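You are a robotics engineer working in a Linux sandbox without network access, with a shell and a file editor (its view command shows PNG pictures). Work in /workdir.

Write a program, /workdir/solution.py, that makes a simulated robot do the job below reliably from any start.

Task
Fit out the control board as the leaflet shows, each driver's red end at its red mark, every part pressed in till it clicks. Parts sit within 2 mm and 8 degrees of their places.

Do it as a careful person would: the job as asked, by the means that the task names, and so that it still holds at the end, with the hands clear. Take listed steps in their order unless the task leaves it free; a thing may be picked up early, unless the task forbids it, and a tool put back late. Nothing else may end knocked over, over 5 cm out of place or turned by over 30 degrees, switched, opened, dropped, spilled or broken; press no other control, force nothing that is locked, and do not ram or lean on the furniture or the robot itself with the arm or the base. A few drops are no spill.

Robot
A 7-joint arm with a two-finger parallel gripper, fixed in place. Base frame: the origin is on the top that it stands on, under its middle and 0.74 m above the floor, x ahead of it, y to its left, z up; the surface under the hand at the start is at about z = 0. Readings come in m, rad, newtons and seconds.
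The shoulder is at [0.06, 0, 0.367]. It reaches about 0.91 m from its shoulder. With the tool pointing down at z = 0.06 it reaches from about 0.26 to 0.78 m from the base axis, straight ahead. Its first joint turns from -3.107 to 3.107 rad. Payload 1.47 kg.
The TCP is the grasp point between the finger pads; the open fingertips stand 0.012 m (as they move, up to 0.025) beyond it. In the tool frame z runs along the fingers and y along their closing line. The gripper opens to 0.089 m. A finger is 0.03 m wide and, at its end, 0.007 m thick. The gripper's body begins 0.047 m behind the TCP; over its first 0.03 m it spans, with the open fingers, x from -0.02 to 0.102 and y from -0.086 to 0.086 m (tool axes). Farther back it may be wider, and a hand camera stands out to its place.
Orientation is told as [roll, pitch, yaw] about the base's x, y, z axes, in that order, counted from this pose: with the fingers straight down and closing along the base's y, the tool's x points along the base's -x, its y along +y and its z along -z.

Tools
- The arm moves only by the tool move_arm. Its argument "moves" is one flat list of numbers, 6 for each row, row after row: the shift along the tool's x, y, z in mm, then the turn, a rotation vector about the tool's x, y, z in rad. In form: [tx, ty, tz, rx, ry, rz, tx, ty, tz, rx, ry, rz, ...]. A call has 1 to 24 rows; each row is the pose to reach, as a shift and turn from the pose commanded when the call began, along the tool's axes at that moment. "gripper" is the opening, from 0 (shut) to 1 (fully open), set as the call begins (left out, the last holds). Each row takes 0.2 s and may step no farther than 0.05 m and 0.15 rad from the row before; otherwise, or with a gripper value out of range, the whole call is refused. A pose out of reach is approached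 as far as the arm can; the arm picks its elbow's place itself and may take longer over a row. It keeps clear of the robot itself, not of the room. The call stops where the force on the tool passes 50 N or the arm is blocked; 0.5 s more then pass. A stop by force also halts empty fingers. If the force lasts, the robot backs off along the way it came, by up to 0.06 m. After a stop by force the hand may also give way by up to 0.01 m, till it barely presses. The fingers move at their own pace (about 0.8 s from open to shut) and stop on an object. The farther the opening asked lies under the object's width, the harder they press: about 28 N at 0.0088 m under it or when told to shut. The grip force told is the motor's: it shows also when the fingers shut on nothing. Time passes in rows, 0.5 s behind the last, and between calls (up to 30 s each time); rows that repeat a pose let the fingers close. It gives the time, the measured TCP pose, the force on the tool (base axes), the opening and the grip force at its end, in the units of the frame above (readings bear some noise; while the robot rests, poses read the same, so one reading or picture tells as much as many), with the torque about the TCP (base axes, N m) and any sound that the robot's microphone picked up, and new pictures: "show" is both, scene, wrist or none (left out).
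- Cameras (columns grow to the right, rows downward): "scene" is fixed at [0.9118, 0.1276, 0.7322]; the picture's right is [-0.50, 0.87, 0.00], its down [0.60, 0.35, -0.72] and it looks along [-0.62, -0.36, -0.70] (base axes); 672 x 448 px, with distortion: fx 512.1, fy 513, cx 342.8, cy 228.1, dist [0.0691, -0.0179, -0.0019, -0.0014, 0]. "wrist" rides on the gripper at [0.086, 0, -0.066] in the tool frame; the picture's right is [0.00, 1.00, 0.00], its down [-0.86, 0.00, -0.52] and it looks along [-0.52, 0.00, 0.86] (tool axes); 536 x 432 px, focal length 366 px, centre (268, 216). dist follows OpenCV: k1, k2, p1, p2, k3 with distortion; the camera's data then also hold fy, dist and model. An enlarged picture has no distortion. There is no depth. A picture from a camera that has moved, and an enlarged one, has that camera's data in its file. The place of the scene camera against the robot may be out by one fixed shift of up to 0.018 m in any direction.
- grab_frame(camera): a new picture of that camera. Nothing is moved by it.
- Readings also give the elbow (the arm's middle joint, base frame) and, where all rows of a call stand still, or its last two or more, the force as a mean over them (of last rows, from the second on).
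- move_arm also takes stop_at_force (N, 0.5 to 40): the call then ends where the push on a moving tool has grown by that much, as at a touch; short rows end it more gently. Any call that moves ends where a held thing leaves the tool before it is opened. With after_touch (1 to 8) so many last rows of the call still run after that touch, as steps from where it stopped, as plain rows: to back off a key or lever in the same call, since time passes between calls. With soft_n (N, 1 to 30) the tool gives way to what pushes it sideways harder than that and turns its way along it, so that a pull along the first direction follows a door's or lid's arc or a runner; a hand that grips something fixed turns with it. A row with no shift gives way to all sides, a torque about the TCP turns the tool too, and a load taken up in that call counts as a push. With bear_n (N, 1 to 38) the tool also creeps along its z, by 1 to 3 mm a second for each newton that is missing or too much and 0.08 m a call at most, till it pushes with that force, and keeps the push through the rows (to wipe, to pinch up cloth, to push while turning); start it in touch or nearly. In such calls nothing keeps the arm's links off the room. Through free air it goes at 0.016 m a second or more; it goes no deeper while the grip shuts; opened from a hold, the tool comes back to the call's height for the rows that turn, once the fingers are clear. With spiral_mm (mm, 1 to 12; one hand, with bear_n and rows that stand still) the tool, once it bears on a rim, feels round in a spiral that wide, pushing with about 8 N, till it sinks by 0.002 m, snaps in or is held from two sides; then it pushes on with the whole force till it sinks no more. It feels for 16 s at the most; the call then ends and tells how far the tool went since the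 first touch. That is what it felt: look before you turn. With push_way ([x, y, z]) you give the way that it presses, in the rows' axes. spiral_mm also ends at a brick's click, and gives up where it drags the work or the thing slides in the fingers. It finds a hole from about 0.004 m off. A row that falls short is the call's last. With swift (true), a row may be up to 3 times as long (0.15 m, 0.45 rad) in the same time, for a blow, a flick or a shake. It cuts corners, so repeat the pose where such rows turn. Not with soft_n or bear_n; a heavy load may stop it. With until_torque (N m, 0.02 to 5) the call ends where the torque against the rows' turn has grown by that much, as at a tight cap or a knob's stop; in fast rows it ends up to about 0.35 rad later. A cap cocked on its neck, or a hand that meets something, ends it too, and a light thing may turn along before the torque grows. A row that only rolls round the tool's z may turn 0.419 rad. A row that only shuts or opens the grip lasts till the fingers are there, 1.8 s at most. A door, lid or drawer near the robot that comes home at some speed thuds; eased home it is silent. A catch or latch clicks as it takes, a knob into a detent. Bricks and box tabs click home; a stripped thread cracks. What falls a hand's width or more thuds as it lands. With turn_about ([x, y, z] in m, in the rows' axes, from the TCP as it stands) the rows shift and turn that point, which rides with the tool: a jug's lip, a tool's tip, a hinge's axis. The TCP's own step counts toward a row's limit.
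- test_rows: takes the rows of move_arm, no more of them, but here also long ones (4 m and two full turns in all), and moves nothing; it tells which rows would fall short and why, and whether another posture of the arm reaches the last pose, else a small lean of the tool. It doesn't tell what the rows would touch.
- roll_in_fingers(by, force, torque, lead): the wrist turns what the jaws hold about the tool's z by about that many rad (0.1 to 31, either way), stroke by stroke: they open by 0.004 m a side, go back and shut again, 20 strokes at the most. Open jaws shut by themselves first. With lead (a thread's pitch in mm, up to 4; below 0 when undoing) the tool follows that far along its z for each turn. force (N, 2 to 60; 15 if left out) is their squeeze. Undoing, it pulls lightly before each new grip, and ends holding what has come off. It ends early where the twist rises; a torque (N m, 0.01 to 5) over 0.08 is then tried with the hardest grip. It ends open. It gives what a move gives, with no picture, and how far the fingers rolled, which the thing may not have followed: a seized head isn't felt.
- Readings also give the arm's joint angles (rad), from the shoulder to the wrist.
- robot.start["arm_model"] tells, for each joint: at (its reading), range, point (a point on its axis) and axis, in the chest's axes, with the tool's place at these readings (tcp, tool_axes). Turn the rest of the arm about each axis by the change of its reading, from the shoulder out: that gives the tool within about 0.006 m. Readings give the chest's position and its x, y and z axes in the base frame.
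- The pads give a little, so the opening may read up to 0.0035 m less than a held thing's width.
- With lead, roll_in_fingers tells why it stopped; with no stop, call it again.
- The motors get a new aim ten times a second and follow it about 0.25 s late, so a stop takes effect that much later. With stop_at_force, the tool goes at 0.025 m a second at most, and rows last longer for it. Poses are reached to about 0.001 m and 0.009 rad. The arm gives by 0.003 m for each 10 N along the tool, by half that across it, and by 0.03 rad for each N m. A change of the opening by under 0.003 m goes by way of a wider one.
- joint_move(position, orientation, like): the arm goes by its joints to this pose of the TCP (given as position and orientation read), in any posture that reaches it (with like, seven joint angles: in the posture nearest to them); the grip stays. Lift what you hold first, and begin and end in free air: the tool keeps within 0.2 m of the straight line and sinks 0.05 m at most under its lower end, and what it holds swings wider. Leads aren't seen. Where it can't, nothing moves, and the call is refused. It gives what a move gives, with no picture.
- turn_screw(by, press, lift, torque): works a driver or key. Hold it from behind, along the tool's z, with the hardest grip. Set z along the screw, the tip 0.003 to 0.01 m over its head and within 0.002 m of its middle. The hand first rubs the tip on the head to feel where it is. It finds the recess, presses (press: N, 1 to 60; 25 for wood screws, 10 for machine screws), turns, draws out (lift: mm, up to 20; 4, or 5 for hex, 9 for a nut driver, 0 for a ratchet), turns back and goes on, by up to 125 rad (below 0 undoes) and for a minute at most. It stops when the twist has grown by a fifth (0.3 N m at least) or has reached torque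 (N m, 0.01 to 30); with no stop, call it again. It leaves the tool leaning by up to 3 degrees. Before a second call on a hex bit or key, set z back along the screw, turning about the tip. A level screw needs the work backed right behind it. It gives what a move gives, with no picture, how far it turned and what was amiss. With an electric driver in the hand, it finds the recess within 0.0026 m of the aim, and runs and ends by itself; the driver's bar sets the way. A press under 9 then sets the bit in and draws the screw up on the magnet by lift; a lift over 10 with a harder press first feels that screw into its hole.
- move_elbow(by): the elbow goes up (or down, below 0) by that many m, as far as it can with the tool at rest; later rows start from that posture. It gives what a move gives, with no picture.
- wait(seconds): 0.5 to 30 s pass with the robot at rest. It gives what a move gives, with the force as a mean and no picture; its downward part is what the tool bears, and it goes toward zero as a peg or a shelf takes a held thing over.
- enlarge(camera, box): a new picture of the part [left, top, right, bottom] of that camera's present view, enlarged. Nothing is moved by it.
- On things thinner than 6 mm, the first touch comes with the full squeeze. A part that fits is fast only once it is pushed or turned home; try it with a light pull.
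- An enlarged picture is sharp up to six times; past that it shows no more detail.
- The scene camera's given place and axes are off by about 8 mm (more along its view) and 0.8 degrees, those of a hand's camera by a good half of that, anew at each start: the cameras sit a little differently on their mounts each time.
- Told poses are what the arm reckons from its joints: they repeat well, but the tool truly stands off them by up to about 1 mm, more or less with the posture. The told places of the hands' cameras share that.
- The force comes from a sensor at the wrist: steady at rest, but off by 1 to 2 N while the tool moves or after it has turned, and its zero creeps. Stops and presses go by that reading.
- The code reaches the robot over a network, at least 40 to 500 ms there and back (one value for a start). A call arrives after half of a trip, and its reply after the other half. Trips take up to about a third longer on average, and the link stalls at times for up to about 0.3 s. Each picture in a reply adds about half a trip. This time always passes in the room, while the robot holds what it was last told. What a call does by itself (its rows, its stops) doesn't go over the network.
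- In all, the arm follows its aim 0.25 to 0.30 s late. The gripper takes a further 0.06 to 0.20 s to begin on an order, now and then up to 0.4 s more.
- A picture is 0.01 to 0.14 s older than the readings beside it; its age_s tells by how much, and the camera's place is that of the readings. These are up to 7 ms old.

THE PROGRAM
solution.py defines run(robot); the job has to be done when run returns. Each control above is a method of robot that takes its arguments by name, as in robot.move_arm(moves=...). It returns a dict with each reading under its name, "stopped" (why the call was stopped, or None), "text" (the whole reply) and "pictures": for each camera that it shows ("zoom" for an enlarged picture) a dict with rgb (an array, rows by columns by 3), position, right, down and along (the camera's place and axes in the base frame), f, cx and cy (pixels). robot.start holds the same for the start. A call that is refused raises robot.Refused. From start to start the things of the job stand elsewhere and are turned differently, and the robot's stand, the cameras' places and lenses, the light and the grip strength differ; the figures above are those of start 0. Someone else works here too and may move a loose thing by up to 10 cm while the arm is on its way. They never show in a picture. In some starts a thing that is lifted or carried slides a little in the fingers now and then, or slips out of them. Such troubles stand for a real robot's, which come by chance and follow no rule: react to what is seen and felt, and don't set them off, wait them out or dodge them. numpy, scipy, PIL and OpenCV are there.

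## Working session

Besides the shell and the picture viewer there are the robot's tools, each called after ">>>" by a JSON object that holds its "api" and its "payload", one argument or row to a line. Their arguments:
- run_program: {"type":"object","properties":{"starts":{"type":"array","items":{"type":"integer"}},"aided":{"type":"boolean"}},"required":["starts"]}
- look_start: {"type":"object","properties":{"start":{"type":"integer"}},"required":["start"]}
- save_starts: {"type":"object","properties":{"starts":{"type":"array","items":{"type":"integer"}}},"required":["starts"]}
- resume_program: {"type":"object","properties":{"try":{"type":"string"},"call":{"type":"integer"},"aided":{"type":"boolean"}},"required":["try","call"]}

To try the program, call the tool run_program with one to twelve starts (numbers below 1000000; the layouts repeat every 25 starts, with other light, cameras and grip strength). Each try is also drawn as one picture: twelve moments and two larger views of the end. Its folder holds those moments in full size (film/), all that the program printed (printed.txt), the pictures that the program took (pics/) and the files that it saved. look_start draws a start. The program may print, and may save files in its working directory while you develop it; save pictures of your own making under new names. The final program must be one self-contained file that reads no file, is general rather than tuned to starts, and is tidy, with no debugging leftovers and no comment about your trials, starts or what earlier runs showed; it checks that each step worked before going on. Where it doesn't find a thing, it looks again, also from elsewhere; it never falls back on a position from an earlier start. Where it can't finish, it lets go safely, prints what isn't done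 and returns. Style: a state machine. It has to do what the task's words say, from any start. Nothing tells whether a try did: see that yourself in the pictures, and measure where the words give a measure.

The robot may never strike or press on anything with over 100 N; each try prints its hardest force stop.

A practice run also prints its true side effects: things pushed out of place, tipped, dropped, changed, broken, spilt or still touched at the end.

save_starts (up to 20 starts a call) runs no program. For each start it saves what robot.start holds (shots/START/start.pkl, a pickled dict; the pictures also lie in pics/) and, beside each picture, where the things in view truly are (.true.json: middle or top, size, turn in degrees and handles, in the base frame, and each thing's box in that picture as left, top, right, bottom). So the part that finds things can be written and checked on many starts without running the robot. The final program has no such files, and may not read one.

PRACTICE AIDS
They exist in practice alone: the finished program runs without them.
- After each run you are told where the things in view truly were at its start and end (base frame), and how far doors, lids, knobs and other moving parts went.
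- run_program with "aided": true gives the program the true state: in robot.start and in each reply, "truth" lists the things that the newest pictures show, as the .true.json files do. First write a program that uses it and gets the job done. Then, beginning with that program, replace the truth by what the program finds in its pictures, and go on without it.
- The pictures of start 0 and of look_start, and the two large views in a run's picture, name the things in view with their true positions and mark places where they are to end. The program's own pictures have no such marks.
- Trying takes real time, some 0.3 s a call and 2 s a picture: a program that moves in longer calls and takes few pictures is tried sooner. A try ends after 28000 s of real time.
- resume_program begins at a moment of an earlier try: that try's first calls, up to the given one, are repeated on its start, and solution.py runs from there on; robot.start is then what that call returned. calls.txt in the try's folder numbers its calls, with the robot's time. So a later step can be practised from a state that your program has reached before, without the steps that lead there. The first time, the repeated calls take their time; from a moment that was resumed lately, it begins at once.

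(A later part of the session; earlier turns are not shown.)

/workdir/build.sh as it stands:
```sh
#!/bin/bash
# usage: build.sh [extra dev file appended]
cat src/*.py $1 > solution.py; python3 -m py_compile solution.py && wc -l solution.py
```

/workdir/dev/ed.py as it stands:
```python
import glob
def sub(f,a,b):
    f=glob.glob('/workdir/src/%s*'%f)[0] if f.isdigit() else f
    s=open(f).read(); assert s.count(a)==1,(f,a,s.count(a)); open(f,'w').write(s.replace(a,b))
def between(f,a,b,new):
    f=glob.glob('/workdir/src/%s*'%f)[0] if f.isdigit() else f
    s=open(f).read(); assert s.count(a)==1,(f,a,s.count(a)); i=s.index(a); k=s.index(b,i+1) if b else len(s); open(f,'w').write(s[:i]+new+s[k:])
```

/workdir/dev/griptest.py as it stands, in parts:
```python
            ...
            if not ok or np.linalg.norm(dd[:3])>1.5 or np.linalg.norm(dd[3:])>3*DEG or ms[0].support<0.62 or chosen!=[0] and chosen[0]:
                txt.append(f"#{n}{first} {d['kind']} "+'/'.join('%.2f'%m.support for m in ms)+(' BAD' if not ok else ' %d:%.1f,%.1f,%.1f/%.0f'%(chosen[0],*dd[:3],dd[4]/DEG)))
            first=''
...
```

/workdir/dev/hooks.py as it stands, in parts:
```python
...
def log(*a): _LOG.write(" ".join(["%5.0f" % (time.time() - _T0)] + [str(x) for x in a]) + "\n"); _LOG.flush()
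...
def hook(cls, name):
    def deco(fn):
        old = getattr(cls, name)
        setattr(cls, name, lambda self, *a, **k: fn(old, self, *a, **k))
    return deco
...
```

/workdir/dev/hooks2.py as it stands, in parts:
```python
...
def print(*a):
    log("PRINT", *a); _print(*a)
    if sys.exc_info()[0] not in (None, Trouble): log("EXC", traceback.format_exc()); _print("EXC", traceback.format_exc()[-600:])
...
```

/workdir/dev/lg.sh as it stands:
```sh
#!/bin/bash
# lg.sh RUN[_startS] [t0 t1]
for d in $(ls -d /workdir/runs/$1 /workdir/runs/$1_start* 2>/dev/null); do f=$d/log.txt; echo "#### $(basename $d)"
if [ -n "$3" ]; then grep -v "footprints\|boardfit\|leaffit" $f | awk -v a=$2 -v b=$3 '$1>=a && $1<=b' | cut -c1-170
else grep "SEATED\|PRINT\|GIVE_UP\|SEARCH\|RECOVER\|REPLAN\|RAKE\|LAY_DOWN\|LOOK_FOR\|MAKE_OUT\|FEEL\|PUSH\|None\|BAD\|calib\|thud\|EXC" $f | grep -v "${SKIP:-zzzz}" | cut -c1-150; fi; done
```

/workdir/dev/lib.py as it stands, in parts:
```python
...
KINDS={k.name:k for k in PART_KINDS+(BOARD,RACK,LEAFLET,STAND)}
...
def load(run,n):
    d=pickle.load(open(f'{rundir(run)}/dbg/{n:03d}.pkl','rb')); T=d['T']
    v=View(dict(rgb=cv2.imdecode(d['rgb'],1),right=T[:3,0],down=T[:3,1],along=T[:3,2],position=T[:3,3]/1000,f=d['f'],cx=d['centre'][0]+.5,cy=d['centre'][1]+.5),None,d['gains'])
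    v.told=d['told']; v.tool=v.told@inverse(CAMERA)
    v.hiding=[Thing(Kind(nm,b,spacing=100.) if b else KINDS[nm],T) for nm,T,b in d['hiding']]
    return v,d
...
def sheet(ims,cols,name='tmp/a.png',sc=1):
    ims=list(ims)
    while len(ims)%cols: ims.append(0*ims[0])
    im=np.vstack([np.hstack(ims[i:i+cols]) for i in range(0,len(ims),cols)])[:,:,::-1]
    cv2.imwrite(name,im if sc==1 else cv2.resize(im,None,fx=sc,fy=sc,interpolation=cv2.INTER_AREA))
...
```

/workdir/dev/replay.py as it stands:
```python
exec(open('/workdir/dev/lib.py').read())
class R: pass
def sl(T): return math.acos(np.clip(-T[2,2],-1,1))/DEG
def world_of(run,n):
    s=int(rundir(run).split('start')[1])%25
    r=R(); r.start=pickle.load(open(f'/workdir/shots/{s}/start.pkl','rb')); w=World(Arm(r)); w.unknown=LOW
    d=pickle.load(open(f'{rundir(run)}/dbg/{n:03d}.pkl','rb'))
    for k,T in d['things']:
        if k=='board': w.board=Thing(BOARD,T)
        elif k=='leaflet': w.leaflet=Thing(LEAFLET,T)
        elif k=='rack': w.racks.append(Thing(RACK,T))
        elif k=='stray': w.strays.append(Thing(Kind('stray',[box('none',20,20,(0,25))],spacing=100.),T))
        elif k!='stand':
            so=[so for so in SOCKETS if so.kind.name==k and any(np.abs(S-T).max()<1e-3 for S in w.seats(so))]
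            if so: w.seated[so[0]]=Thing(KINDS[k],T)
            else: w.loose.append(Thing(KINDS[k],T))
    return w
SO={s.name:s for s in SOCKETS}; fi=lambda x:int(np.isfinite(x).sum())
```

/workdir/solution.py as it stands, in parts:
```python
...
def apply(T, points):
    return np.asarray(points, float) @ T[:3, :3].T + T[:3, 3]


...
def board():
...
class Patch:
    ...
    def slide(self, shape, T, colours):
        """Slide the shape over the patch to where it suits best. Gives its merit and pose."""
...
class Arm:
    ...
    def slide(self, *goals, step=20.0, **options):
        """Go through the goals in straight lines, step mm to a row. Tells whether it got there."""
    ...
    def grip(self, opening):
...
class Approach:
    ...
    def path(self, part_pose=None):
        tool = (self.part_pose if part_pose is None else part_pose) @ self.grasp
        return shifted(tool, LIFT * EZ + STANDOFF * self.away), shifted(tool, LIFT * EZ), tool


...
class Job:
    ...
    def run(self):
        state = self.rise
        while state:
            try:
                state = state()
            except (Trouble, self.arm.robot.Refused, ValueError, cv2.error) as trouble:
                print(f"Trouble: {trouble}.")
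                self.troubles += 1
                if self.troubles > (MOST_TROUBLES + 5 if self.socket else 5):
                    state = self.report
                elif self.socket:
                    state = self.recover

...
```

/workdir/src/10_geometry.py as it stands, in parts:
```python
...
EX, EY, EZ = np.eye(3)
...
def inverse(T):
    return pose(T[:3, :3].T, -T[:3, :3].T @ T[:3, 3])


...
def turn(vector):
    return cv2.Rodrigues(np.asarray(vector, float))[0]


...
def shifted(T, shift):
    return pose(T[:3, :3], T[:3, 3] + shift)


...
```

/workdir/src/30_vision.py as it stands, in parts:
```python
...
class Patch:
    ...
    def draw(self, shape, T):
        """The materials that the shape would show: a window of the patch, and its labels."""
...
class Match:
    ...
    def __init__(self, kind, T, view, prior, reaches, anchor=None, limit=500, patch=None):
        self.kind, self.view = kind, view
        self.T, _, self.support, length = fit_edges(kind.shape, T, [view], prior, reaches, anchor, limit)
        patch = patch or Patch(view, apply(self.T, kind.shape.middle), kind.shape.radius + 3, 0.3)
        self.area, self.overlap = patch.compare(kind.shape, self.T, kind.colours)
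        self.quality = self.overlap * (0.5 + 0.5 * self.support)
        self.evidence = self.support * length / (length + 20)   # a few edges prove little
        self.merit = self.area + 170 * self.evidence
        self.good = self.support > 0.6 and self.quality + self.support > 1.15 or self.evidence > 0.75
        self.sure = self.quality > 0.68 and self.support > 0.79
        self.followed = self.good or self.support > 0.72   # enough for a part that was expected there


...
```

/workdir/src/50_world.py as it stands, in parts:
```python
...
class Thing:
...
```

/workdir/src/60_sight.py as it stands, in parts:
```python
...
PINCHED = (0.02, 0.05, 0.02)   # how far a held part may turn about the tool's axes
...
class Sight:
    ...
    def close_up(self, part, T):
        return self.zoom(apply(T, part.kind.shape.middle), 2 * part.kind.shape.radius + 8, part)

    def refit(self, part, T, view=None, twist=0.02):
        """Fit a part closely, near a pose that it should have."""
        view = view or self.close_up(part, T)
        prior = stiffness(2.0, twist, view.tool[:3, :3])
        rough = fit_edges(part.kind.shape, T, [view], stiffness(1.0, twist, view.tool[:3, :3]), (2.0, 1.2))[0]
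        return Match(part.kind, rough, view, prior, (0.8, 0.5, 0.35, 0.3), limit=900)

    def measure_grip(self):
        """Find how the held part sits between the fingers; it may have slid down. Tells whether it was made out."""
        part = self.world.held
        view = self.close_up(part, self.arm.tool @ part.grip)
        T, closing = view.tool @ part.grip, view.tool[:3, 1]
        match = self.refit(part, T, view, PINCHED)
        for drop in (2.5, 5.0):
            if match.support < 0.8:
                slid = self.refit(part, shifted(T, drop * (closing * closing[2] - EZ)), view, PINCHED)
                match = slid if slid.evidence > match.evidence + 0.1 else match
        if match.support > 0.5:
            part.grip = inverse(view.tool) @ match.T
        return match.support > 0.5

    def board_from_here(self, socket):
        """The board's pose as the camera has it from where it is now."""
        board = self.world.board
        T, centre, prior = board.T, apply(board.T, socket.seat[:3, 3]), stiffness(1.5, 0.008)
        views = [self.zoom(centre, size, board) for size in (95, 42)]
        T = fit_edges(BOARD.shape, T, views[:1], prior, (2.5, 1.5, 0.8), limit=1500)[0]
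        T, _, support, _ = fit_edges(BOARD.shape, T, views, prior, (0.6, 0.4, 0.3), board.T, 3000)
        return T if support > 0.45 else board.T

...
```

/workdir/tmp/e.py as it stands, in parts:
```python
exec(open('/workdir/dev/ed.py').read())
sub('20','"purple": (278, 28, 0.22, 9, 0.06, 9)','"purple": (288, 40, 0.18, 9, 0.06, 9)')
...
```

```bash
cd /workdir; export OMP_NUM_THREADS=1 OPENBLAS_NUM_THREADS=1; python3 dev/griptest.py 022_start2 022_start22 022_start23 022_start24 022_start4 021_start6 021_start16 022_start18 > tmp/g2.txt 2>&1 & cat > tmp/mg.py <<'E'
exec(open('/workdir/dev/replay.py').read())
S=Sight.__new__(Sight); ims=[]
for n in (119,120,121,123,124,131):
    v,d=load('019_start8',n); p=Thing(KINDS[d['kind']],None)
    if n==119: g=inverse(v.tool)@d['pose']
    ms=[S.refit(p,T,v,PINCHED) for T in (d['guess'],d['pose'],v.tool@g)]
    print(n,[(round(m.support,2),(inverse(v.tool)@m.T)[:3,3].round(1)) for m in ms],(inverse(v.tool)@d['guess'])[:3,3]); g=inverse(v.tool)@ms[2].T
    ims.append(draw(v,[(p.kind.shape,ms[2].T)],C=400,text=str(n)))
sheet(ims,3)
E
python3 tmp/mg.py; wait; cat tmp/g2.txt; grep -n "#11[89]\|#12[0-3]" runs/019_start8/log.txt | cut -c1-140
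```

```text
119 [(np.float64(0.94), array([ 2.8,  0.1, 30.8])), (np.float64(0.93), array([ 2.8,  0.1, 30.9])), (np.float64(0.93), array([ 2.8,  0.1, 30.9]))] [ 3.12  0.32 30.88]
120 [(np.float64(0.88), array([ 2.7,  0. , 31.2])), (np.float64(0.88), array([ 2.7,  0.1, 31.3])), (np.float64(0.88), array([ 2.7,  0. , 31.2]))] [ 2.81  0.06 30.83]
121 [(np.float64(0.5), array([ 2.7,  0.1, 32. ])), (np.float64(0.91), array([ 0.5,  0.1, 31.6])), (np.float64(0.51), array([ 2.6,  0.1, 32. ]))] [ 2.72  0.05 31.19]
123 [(np.float64(0.79), array([ 1.7,  0.1, 29.1])), (np.float64(0.79), array([ 1.7,  0.1, 29. ])), (np.float64(0.52), array([ 2.4,  0.1, 32.3]))] [ 1.28 -0.34 28.95]
124 [(np.float64(0.76), array([ 1.9,  0.1, 28.9])), (np.float64(0.76), array([ 1.9,  0.1, 28.8])), (np.float64(0.56), array([ 2.3,  0.1, 32.3]))] [ 1.64  0.13 29.08]
131 [(np.float64(0.73), array([ 1.4,  0. , 28.5])), (np.float64(0.74), array([ 1.4,  0.1, 28.4])), (np.float64(0.46), array([ 1.8,  0. , 32.4]))] [ 1.49  0.1  28.47]
022_start2 63 #210 wide plug 0.77/0.34/0.27 0:1.2,0.1,-0.9/1
022_start22 32 #80* axis driver 0.44/0.91 1:0.2,0.1,2.8/-0
022_start23 67 #219 stick 0.87 0:0.8,-0.1,-0.3/4
022_start24 64 #157* wide plug 0.70/0.70/0.63 0:-1.8,0.7,1.6/-0; #183 wide plug 0.97 0:-0.5,0.0,2.7/0; #193* wide plug 0.68/0.68/0.68 0:-1.0,-0.7,0.9/0; #215 relay 0.50/0.95 1:0.3,-0.1,2.9/-0
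022_start4 64 #204 stick 0.61/0.64/0.59 0:-0.3,-0.7,0.4/-0
021_start6 58 #121* red fuse 0.78/0.77/0.23 0:-0.1,-0.0,-0.2/4
021_start16 74 #96* extruder driver 0.71/0.74/0.71 0:0.9,1.3,-0.2/1
022_start18 35 
278:  454   refit #118 q 0.93 s 0.93 [-0.12 -0.42 -0.60 | -0.2 -0.2 0.0]
279:  455   refit #119 q 0.84 s 0.93 [0.07 0.31 -0.26 | -0.1 -0.0 -0.1]
282:  459   grip #120 q 0.82 s 0.88  change [-0.09 -0.01 0.36 | 0.2 0.6 -0.2] w 18.8 
283:  466   grip #122 q 0.58 s 0.78  change [-1.44 -0.39 -2.24 | 0.1 -29.9 0.2] w 18.8 
287:  468   grip #123 q 0.53 s 0.79  change [0.37 0.47 0.14 | -0.2 0.2 0.1] w 18.8 
```

View /workdir/tmp/a.png

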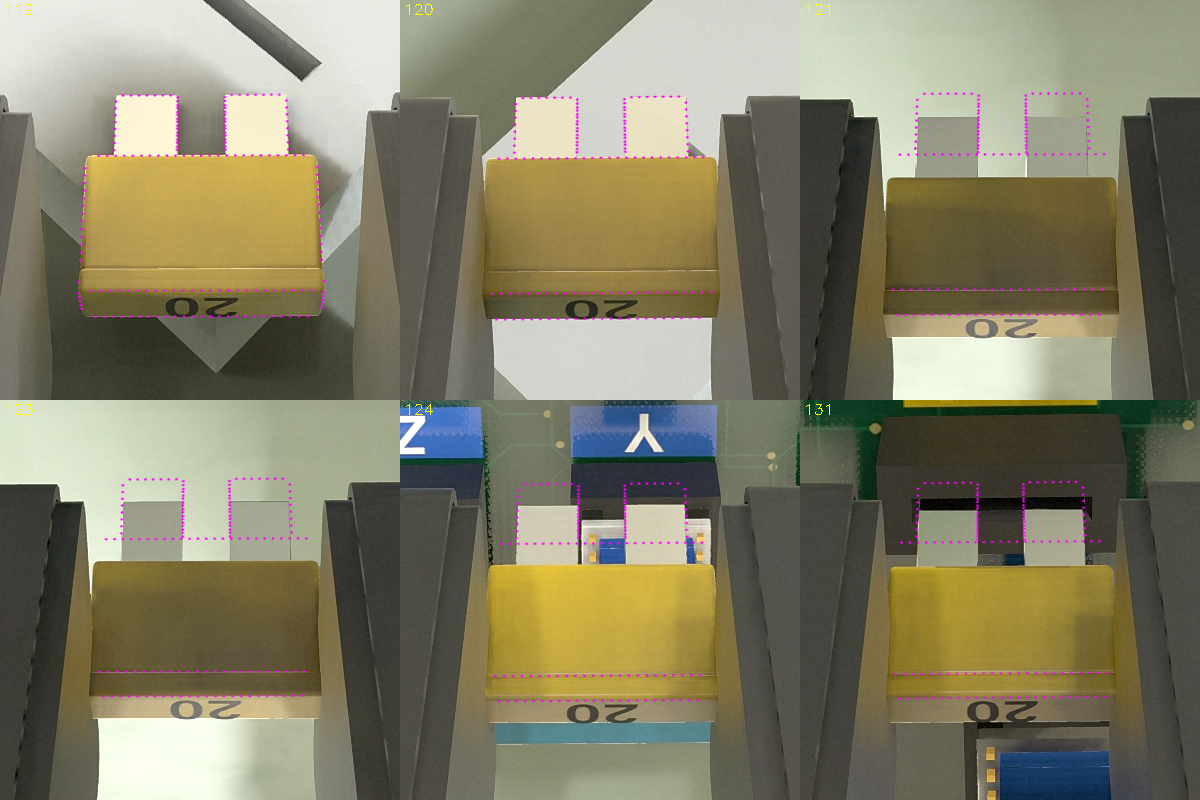

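```bash
cd /workdir; export OMP_NUM_THREADS=1 OPENBLAS_NUM_THREADS=1; python3 - <<'E'
exec(open('/workdir/dev/ed.py').read())
between('60','    def measure_grip(','    def board_from_here(','''    def measure_grip(self):
        """Find how the held part sits between the fingers, where it may have slid. Tells whether it was made out."""
        part = self.world.held
        view = self.close_up(part, self.arm.tool @ part.grip)
        match = self.refit(part, view.tool @ part.grip, view, PINCHED)
        for distance, enough in ((2.5, 0.8), (5.0, 0.7)):
            if match.support < enough:
                slides = [turn(EY * angle) @ (distance * EZ) for angle in np.arange(8) * math.pi / 4]
                slid = max((self.refit(part, view.tool @ shifted(part.grip, slide), view, PINCHED) for slide in slides),
                           key=lambda m: m.found)
                match = slid if slid.found > 1.15 * match.found and slid.support > match.support + 0.1 else match
        if match.support > 0.55:
            part.grip = inverse(view.tool) @ match.T
        return match.support > 0.55

''')
sub('30','''        self.evidence = self.support * length / (length + 20)   # a few edges prove little
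''','''        self.found = self.support * length
        self.evidence = self.found / (length + 20)   # a few edges prove little
''')
E
sed -i "s|'/'.join('%.2f'%m.support for m in ms)|'%.2f>%.2f'%(ms[0].support,ms[chosen[0]].support if chosen else max(m.support for m in ms))|" dev/griptest.py
(python3 dev/griptest.py 019_start8 021_start5 021_start7 021_start9 022_start10 022_start13 022_start17 021_start0 022_start14 022_start20 019_start11 019_start21 > tmp/g1.txt 2>&1 & python3 dev/griptest.py 022_start19 022_start2 022_start22 022_start23 022_start24 022_start4 021_start6 021_start16 022_start18 018_start8 019_start12 > tmp/g2.txt 2>&1; wait); cat tmp/g1.txt tmp/g2.txt
```

```text
019_start8 73 #62 axis driver 0.88>0.88 0:0.3,-0.0,2.1/0; #121 yellow fuse 0.50>0.91 7:-2.3,0.1,0.5/0
021_start5 68 
021_start7 57 #85 extruder driver 0.91>0.91 0:-0.0,0.0,1.9/-0; #151 narrow plug 0.77>0.77 0:0.4,-0.0,1.9/-0
021_start9 66 #233* stick 0.66>0.84 2:1.8,1.2,1.6/1; #250 stick 0.74>0.86 8:-1.4,0.2,1.2/-2
022_start10 67 #38 axis driver 0.88>0.88 0:0.1,0.1,1.9/-0; #53 axis driver 0.92>0.92 0:0.1,-0.0,1.6/0; #148 red fuse 0.91>0.91 0:-0.3,-0.1,2.0/-1
022_start13 57 
022_start17 63 #47 axis driver 0.89>0.89 0:0.1,-0.0,1.8/0; #96* extruder driver 0.68>0.94 4:0.5,0.3,-0.5/-0
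021_start0 77 #239 stick 0.59>0.59 0:0.1,-0.3,-0.2/-0
022_start14 58 #154* wide plug 0.63>0.63 0:-1.2,-0.1,1.0/-1
022_start20 53 
019_start11 60 #194 stick 0.86>0.86 0:1.1,0.1,-2.0/-1
019_start21 57 
022_start19 64 #121* red fuse 0.85>0.85 0:-1.3,0.3,1.0/-0
022_start2 63 #210 wide plug 0.77>0.77 0:1.2,0.1,-0.9/1
022_start22 32 #80* axis driver 0.44>0.91 2:0.2,0.1,2.8/-0
022_start23 67 #217 stick 0.78>0.95 5:1.2,-0.0,-1.9/-1
022_start24 64 #157* wide plug 0.70>0.70 0:-1.8,0.7,1.6/-0; #162 wide plug 0.68>0.83 3:1.8,-0.1,-0.4/8; #183 wide plug 0.97>0.97 0:-0.5,0.0,2.7/0; #193* wide plug 0.68>0.68 0:-1.0,-0.7,0.9/0; #215 relay 0.50>0.92 3:0.4,-0.1,2.9/-0
022_start4 64 #204 stick 0.61>0.61 0:-0.3,-0.7,0.4/-0
021_start6 58 #121* red fuse 0.78>0.78 0:-0.1,-0.0,-0.2/4
021_start16 74 #96* extruder driver 0.71>0.71 0:0.9,1.3,-0.2/1
022_start18 35 
018_start8 22 #48 axis driver 0.89>0.89 0:0.0,-0.0,1.9/0; #83* axis driver 0.26>0.35 BAD; #106 axis driver 0.57>0.57 0:-1.5,-0.0,-0.3/-1; #108 axis driver 0.73>0.73 0:-1.4,-0.0,0.3/-8; #109 axis driver 0.92>0.92 0:-0.8,0.0,-0.1/-6
019_start12 55 
```

```bash
cd /workdir; grep -H CLICK runs/022_*/log.txt | awk '{print $NF}' | sort | uniq -c; for s in 10 2 4 13 14 19 18 20 22; do SKIP="pokes 0\|no free way\|calib" dev/lg.sh 022_start$s | head -16 | cut -c1-100; done
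```

```text
    129 0
#### 022_start10
  441 == REPLAN X t166
  597 PRINT Trouble: the part has slipped out of the fingers.
  597 == RECOVER E0 t337
  599 == LOOK_FOR_IT E0 t341
  912 == REPLAN 10 A t633
  961 == REPLAN 10 A t680
 1284 == REPLAN RELAY t986
 1304   grip #221 q 0.07 s 0.12 BAD change [0.00 0.00 0.00 | 0.0 0.0 0.0] w 12.8 
 1304 == LAY_DOWN RELAY t1003
 1304 == RECOVER RELAY t1003
 1305 == REPLAN RELAY t1005
 1310   grip #223 q 0.00 s 0.00 BAD change [0.00 0.00 0.00 | 0.0 0.0 0.0] w 12.8 
 1310 == LAY_DOWN RELAY t1005
 1310 == RECOVER RELAY t1005
 1311 == REPLAN RELAY t1010
#### 022_start2
  695 == REPLAN 20 A t462
  755 == REPLAN 10 A t520
 1011   plan wide plug None 0.9s
 1011 == RAKE 24 V IN t747
 1080   plan wide plug None 1.0s
 1080 == RAKE 24 V IN t805
 1254 == REPLAN 24 V IN t949
 1262   grip #194 q 0.68 s 0.53 BAD change [0.00 0.00 0.00 | 0.0 0.0 0.0] w 23.1 
 1262 == LAY_DOWN 24 V IN t949
 1274 == LOOK_FOR_IT 24 V IN t974
 1339 == REPLAN 24 V IN t1026
 1505 PRINT All parts are fitted.
#### 022_start4
  519 == REPLAN 20 A t417
  623 == REPLAN 10 A t529
  843 == REPLAN 24 V IN t753
 1017   grip #205 q 0.47 s 0.24 BAD change [0.00 0.00 0.00 | 0.0 0.0 0.0] w 8.7 OFF [0.49 0.48 13.15
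 1017 == LAY_DOWN USB t902
 1034 == LOOK_FOR_IT USB t925
 1088 PRINT All parts are fitted.
#### 022_start13
  663 == REPLAN 20 A t482
  920 == REPLAN FAN t742
  921   plan narrow plug None 1.5s
  924   plan narrow plug None 2.7s
  924 == LAY_DOWN FAN t742
  939 == LOOK_FOR_IT FAN t769
 1281 PRINT All parts are fitted.
#### 022_start14
  589 == REPLAN 20 A t476
 1040 == REPLAN RELAY t960
 1196 PRINT All parts are fitted.
#### 022_start19
  588 == REPLAN 20 A t350
  722 == REPLAN 10 A t473
  786 == REPLAN HOT END t532
  855 == REPLAN FAN t594
 1117 PRINT All parts are fitted.
#### 022_start18
#### 022_start20
  644   plan red fuse None 2.0s
  644 == RAKE 10 A t391
 1026 PRINT All parts are fitted.
#### 022_start22
  404 PRINT Trouble: the arm did not get through (the held thing left the tool; the commanded pose i
  404 == RECOVER X t153
  404 == LOOK_FOR_IT X t154
  452 == REPLAN X t192
  500 == REPLAN X t234
  591 == REPLAN Z t333
```

```bash
cd /workdir; export OMP_NUM_THREADS=1 OPENBLAS_NUM_THREADS=1; python3 - <<'E'
exec(open('/workdir/dev/ed.py').read())
sub('80','except (Trouble, self.arm.robot.Refused, ValueError, cv2.error) as trouble:','except Exception as trouble:   # whatever it is, the hand has to be got clear')
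E
cat > dev/hooks3.py <<'E'

_DROPPED = set(); _RNG = np.random.default_rng(int(os.getcwd().split("start")[-1]) if "start" in os.getcwd() else 0)
@hook(Job, "arrive")
def _(old, self):
    if self.socket in _DROPPED or _RNG.random() > 0.7:
        _DROPPED.add(self.socket); return old(self)
    _DROPPED.add(self.socket); arm = self.arm
    arm.slide(shifted(arm.aim, np.r_[_RNG.uniform(-25, 25, 2), 12])); self.way_out = []
    log("DEV DROP", self.socket.name, apply(inverse(self.world.board.T), arm.aim[:3, 3]))
    arm.grip(self.carry.width + 6); arm.grip(0)
    return self.bring
E
./build.sh "dev/hooks.py dev/hooks2.py dev/hooks3.py"; (cd tmp; python3 -c "
import sys; sys.path.insert(0,'/workdir'); import solution; print('ok')"); sed -i 's/SEATED\\|PRINT/SEATED\\|DEV DROP\\|PRINT/' dev/lg.sh; cp solution.py tmp/dev_drop.py
```

```text
2334 solution.py
ok
```

>>> {"api": "run_program", "payload": {
  "starts": [1,3,12,20]
}}

```text
start 1: the program ran to its end; ended at 1405 s after 884 calls; force stops 0; side effects: none; picture: runs/023_start1/film.png
truly, at the start (base frame, m): extruder driver middle [0.161, 0.275, 0.012], turned -88.0 degrees; axis driver middle [0.347, 0.219, 0.012], turned -26.0 degrees; extruder driver middle [0.287, 0.325, 0.012], turned -148.0 degrees; axis driver middle [0.224, 0.296, 0.02], turned -46.0 degrees; firmware stick middle [0.26, 0.258, 0.027], turned -46.0 degrees; narrow terminal plug middle [0.294, -0.093, 0.01], turned -119.0 degrees; wide terminal plug middle [0.34, -0.067, 0.01], turned 80.0 degrees; narrow terminal plug middle [0.633, -0.072, 0.01], turned -16.0 degrees; blade fuse middle [0.648, -0.122, 0.002], turned -155.0 degrees; bed relay middle [0.449, 0.042, 0.012], turned -94.0 degrees; blade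 fuse middle [0.572, 0.058, 0.002], turned 65.0 degrees; control board leaflet middle [0.477, 0.329, 0.133], turned -43.0 degrees; module rack middle [0.224, 0.296, 0.008], turned -46.0 degrees; module rack middle [0.11, 0.216, 0.008], turned -45.0 degrees
truly, at the end (base frame, m): axis driver middle [0.33, 0.09, 0.025], turned -45.0 degrees; extruder driver middle [0.371, 0.049, 0.025], turned -45.0 degrees; axis driver middle [0.289, 0.131, 0.025], turned -45.0 degrees; extruder driver middle [0.351, 0.069, 0.025], turned -44.0 degrees; axis driver middle [0.31, 0.11, 0.025], turned -45.0 degrees; firmware stick middle [0.345, 0.022, 0.036], turned 135.0 degrees; narrow terminal plug middle [0.274, 0.056, 0.024], turned -45.0 degrees; wide terminal plug middle [0.246, 0.084, 0.024], turned -45.0 degrees; narrow terminal plug middle [0.297, 0.033, 0.024], turned -45.0 degrees; blade fuse middle [0.29, 0.083, 0.024], turned -45.0 degrees; bed relay middle [0.325, 0.007, 0.025], turned -45.0 degrees; blade fuse middle [0.264, 0.089, 0.013], turned -45.0 degrees; module rack middle [0.527, -0.046, 0.008], turned -45.0 degrees; module rack middle [0.456, -0.131, 0.008], turned -45.0 degrees; control board leaflet middle [0.477, 0.329, 0.133], turned -43.0 degrees
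Trouble: the part has slipped out of the fingers.
Trouble: the part has slipped out of the fingers.
Trouble: the part has slipped out of the fingers.
Trouble: the part has slipped out of the fingers.
Trouble: the part has slipped out of the fingers.
Trouble: the part has slipped out of the fingers.
Trouble: the part has slipped out of the fingers.
Not done: 10 A.

start 3: the program ran to its end; ended at 2000 s after 1097 calls; force stops 0; side effects: none; picture: runs/023_start3/film.png
truly, at the start (base frame, m): axis driver middle [0.277, 0.585, 0.012], turned 168.0 degrees; extruder driver middle [0.17, 0.327, 0.012], turned 16.0 degrees; axis driver middle [0.313, 0.37, 0.012], turned 64.0 degrees; extruder driver middle [0.488, 0.524, 0.012], turned -80.0 degrees; axis driver middle [0.422, 0.361, 0.012], turned 164.0 degrees; firmware stick middle [0.37, 0.371, 0.027], turned -94.0 degrees; narrow terminal plug middle [0.331, -0.133, 0.01], turned 80.0 degrees; wide terminal plug middle [0.439, 0.046, 0.01], turned 44.0 degrees; narrow terminal plug middle [0.422, 0.292, 0.01], turned 71.0 degrees; blade fuse middle [0.232, 0.324, 0.008], turned -166.0 degrees; bed relay middle [0.407, 0.151, 0.012], turned -93.0 degrees; blade fuse middle [0.24, -0.138, 0.002], turned 33.0 degrees; module rack middle [0.23, 0.475, 0.008], turned -90.0 degrees; output pulley middle [0.25, 0.665, 0.007], turned -90.0 degrees; module rack middle [0.373, 0.423, 0.008], turned -94.0 degrees
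truly, at the end (base frame, m): axis driver middle [0.297, 0.259, 0.025], turned -90.0 degrees; extruder driver middle [0.117, 0.159, 0.007], turned -128.0 degrees; axis driver middle [0.297, 0.288, 0.025], turned -90.0 degrees; extruder driver middle [0.488, 0.524, 0.012], turned -80.0 degrees; axis driver middle [0.462, 0.249, 0.007], turned -72.0 degrees; firmware stick middle [0.26, 0.172, 0.036], turned 90.0 degrees; narrow terminal plug middle [0.234, 0.246, 0.024], turned -90.0 degrees; wide terminal plug middle [0.234, 0.285, 0.024], turned -90.0 degrees; narrow terminal plug middle [0.296, 0.215, 0.024], turned 90.0 degrees; blade fuse middle [0.264, 0.254, 0.024], turned -90.0 degrees; bed relay middle [0.235, 0.175, 0.025], turned -89.0 degrees; blade fuse middle [0.264, 0.289, 0.024], turned 90.0 degrees; control board leaflet middle [0.57, 0.22, 0.133], turned -90.0 degrees; module rack middle [0.373, 0.423, 0.008], turned -94.0 degrees; module rack middle [0.34, -0.005, 0.008], turned -90.0 degrees; module rack middle [0.23, -0.015, 0.008], turned -90.0 degrees
Trouble: the part has slipped out of the fingers.
Trouble: the part has slipped out of the fingers.
Trouble: the part has slipped out of the fingers.
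Trouble: the part has slipped out of the fingers.
Trouble: the part has slipped out of the fingers.
Trouble: the part has slipped out of the fingers.
Trouble: the part has slipped out of the fingers.
Trouble: the part has slipped out of the fingers.
Trouble: the part has slipped out of the fingers.
Not done: Z, E0, E1, FAN.

start 12: the program ran to its end; ended at 1486 s after 992 calls; force stops 0; side effects: none; picture: runs/023_start12/film.png
truly, at the start (base frame, m): axis driver middle [0.229, 0.068, 0.02], turned -58.0 degrees; extruder driver middle [0.257, 0.024, 0.02], turned 122.0 degrees; axis driver middle [0.223, -0.048, 0.012], turned 165.0 degrees; extruder driver middle [0.269, 0.263, 0.012], turned -50.0 degrees; axis driver middle [0.385, 0.047, 0.012], turned -107.0 degrees; firmware stick middle [0.423, 0.086, 0.027], turned -41.0 degrees; narrow terminal plug middle [0.633, -0.081, 0.01], turned -85.0 degrees; wide terminal plug middle [0.804, -0.174, 0.01], turned 106.0 degrees; narrow terminal plug middle [0.532, 0.025, 0.01], turned 96.0 degrees; blade fuse middle [0.497, -0.138, 0.015], turned -123.0 degrees; bed relay middle [0.579, -0.003, 0.012], turned -10.0 degrees; blade fuse middle [0.464, -0.239, 0.002], turned 90.0 degrees; module rack middle [0.384, 0.12, 0.008], turned -41.0 degrees; control board leaflet middle [0.682, 0.1, 0.133], turned -42.0 degrees; module rack middle [0.257, 0.024, 0.008], turned -58.0 degrees; module rack middle [0.668, -0.188, 0.008], turned -45.0 degrees
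truly, at the end (base frame, m): axis driver middle [0.472, -0.052, 0.025], turned -45.0 degrees; extruder driver middle [0.492, -0.072, 0.025], turned -45.0 degrees; axis driver middle [0.451, -0.031, 0.025], turned -45.0 degrees; extruder driver middle [0.513, -0.093, 0.025], turned -45.0 degrees; axis driver middle [0.431, -0.011, 0.025], turned -45.0 degrees; firmware stick middle [0.487, -0.119, 0.036], turned 134.0 degrees; narrow terminal plug middle [0.439, -0.109, 0.024], turned -45.0 degrees; wide terminal plug middle [0.388, -0.058, 0.024], turned -45.0 degrees; narrow terminal plug middle [0.415, -0.085, 0.024], turned -45.0 degrees; blade fuse middle [0.432, -0.058, 0.024], turned 135.0 degrees; bed relay middle [0.467, -0.134, 0.025], turned -45.0 degrees; blade fuse middle [0.428, -0.037, 0.018], turned -145.0 degrees; control board leaflet middle [0.682, 0.1, 0.133], turned -42.0 degrees; module rack middle [0.597, -0.272, 0.008], turned -45.0 degrees; module rack middle [0.668, -0.188, 0.008], turned -45.0 degrees
Trouble: the part has slipped out of the fingers.
Trouble: the part has slipped out of the fingers.
Trouble: the part has slipped out of the fingers.
Trouble: the part has slipped out of the fingers.
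Trouble: the part has slipped out of the fingers.
Trouble: the part has slipped out of the fingers.
Trouble: the part has slipped out of the fingers.
Trouble: the part has slipped out of the fingers.
Not done: 10 A.

start 20: the program ran to its end; ended at 1278 s after 751 calls; force stops 0; side effects: none; picture: runs/023_start20/film.png
truly, at the start (base frame, m): axis driver middle [0.414, -0.026, 0.012], turned -28.0 degrees; extruder driver middle [0.278, -0.103, 0.012], turned -110.0 degrees; axis driver middle [0.389, -0.208, 0.012], turned -121.0 degrees; extruder driver middle [0.299, 0.072, 0.012], turned -156.0 degrees; axis driver middle [0.475, -0.079, 0.012], turned 101.0 degrees; firmware stick middle [0.462, 0.01, 0.027], turned -60.0 degrees; narrow terminal plug middle [0.723, -0.207, 0.01], turned 74.0 degrees; wide terminal plug middle [0.496, -0.404, 0.01], turned -32.0 degrees; narrow terminal plug middle [0.622, -0.305, 0.01], turned -36.0 degrees; blade fuse middle [0.595, -0.079, 0.002], turned 27.0 degrees; bed relay middle [0.42, -0.417, 0.012], turned -112.0 degrees; blade fuse middle [0.596, -0.165, 0.002], turned 44.0 degrees; module rack middle [0.436, 0.055, 0.008], turned -60.0 degrees; hand wheel middle [0.29, 0.226, 0.016], turned -5.0 degrees; module rack middle [0.322, -0.067, 0.008], turned -45.0 degrees; control board leaflet middle [0.721, 0.011, 0.133], turned -46.0 degrees
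truly, at the end (base frame, m): axis driver middle [0.414, -0.026, 0.012], turned -28.0 degrees; extruder driver middle [0.563, -0.214, 0.025], turned -45.0 degrees; axis driver middle [0.374, -0.216, 0.012], turned -125.0 degrees; extruder driver middle [0.583, -0.234, 0.025], turned -45.0 degrees; axis driver middle [0.537, -0.251, 0.021], turned 98.0 degrees; firmware stick middle [0.462, 0.01, 0.027], turned -60.0 degrees; narrow terminal plug middle [0.51, -0.25, 0.024], turned -44.0 degrees; wide terminal plug middle [0.459, -0.199, 0.024], turned -45.0 degrees; narrow terminal plug middle [0.486, -0.227, 0.024], turned -45.0 degrees; blade fuse middle [0.547, -0.236, 0.02], turned 57.0 degrees; bed relay middle [0.42, -0.417, 0.012], turned -112.0 degrees; blade fuse middle [0.478, -0.176, 0.024], turned 135.0 degrees; control board leaflet middle [0.721, 0.011, 0.133], turned -46.0 degrees; module rack middle [0.668, -0.414, 0.008], turned -45.0 degrees; module rack middle [0.322, -0.067, 0.008], turned -45.0 degrees
Trouble: the part has slipped out of the fingers.
Trouble: the part has slipped out of the fingers.
Trouble: the part has slipped out of the fingers.
Trouble: the part has slipped out of the fingers.
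Trouble: the part has slipped out of the fingers.
Trouble: the part has slipped out of the fingers.
Trouble: the part is no longer between the fingers.
Not done: X, Y, Z, 20 A, RELAY, USB.
```

```bash
cd /workdir; ls; wc -l src/*.py
```

```text
__pycache__
build.sh
dev
pics
runs
shots
solution.py
src
start0
tmp
   199 src/10_geometry.py
   240 src/20_models.py
   359 src/30_vision.py
   159 src/40_arm.py
   120 src/50_world.py
   373 src/60_sight.py
   286 src/70_plan.py
   454 src/80_job.py
  2190 total
```

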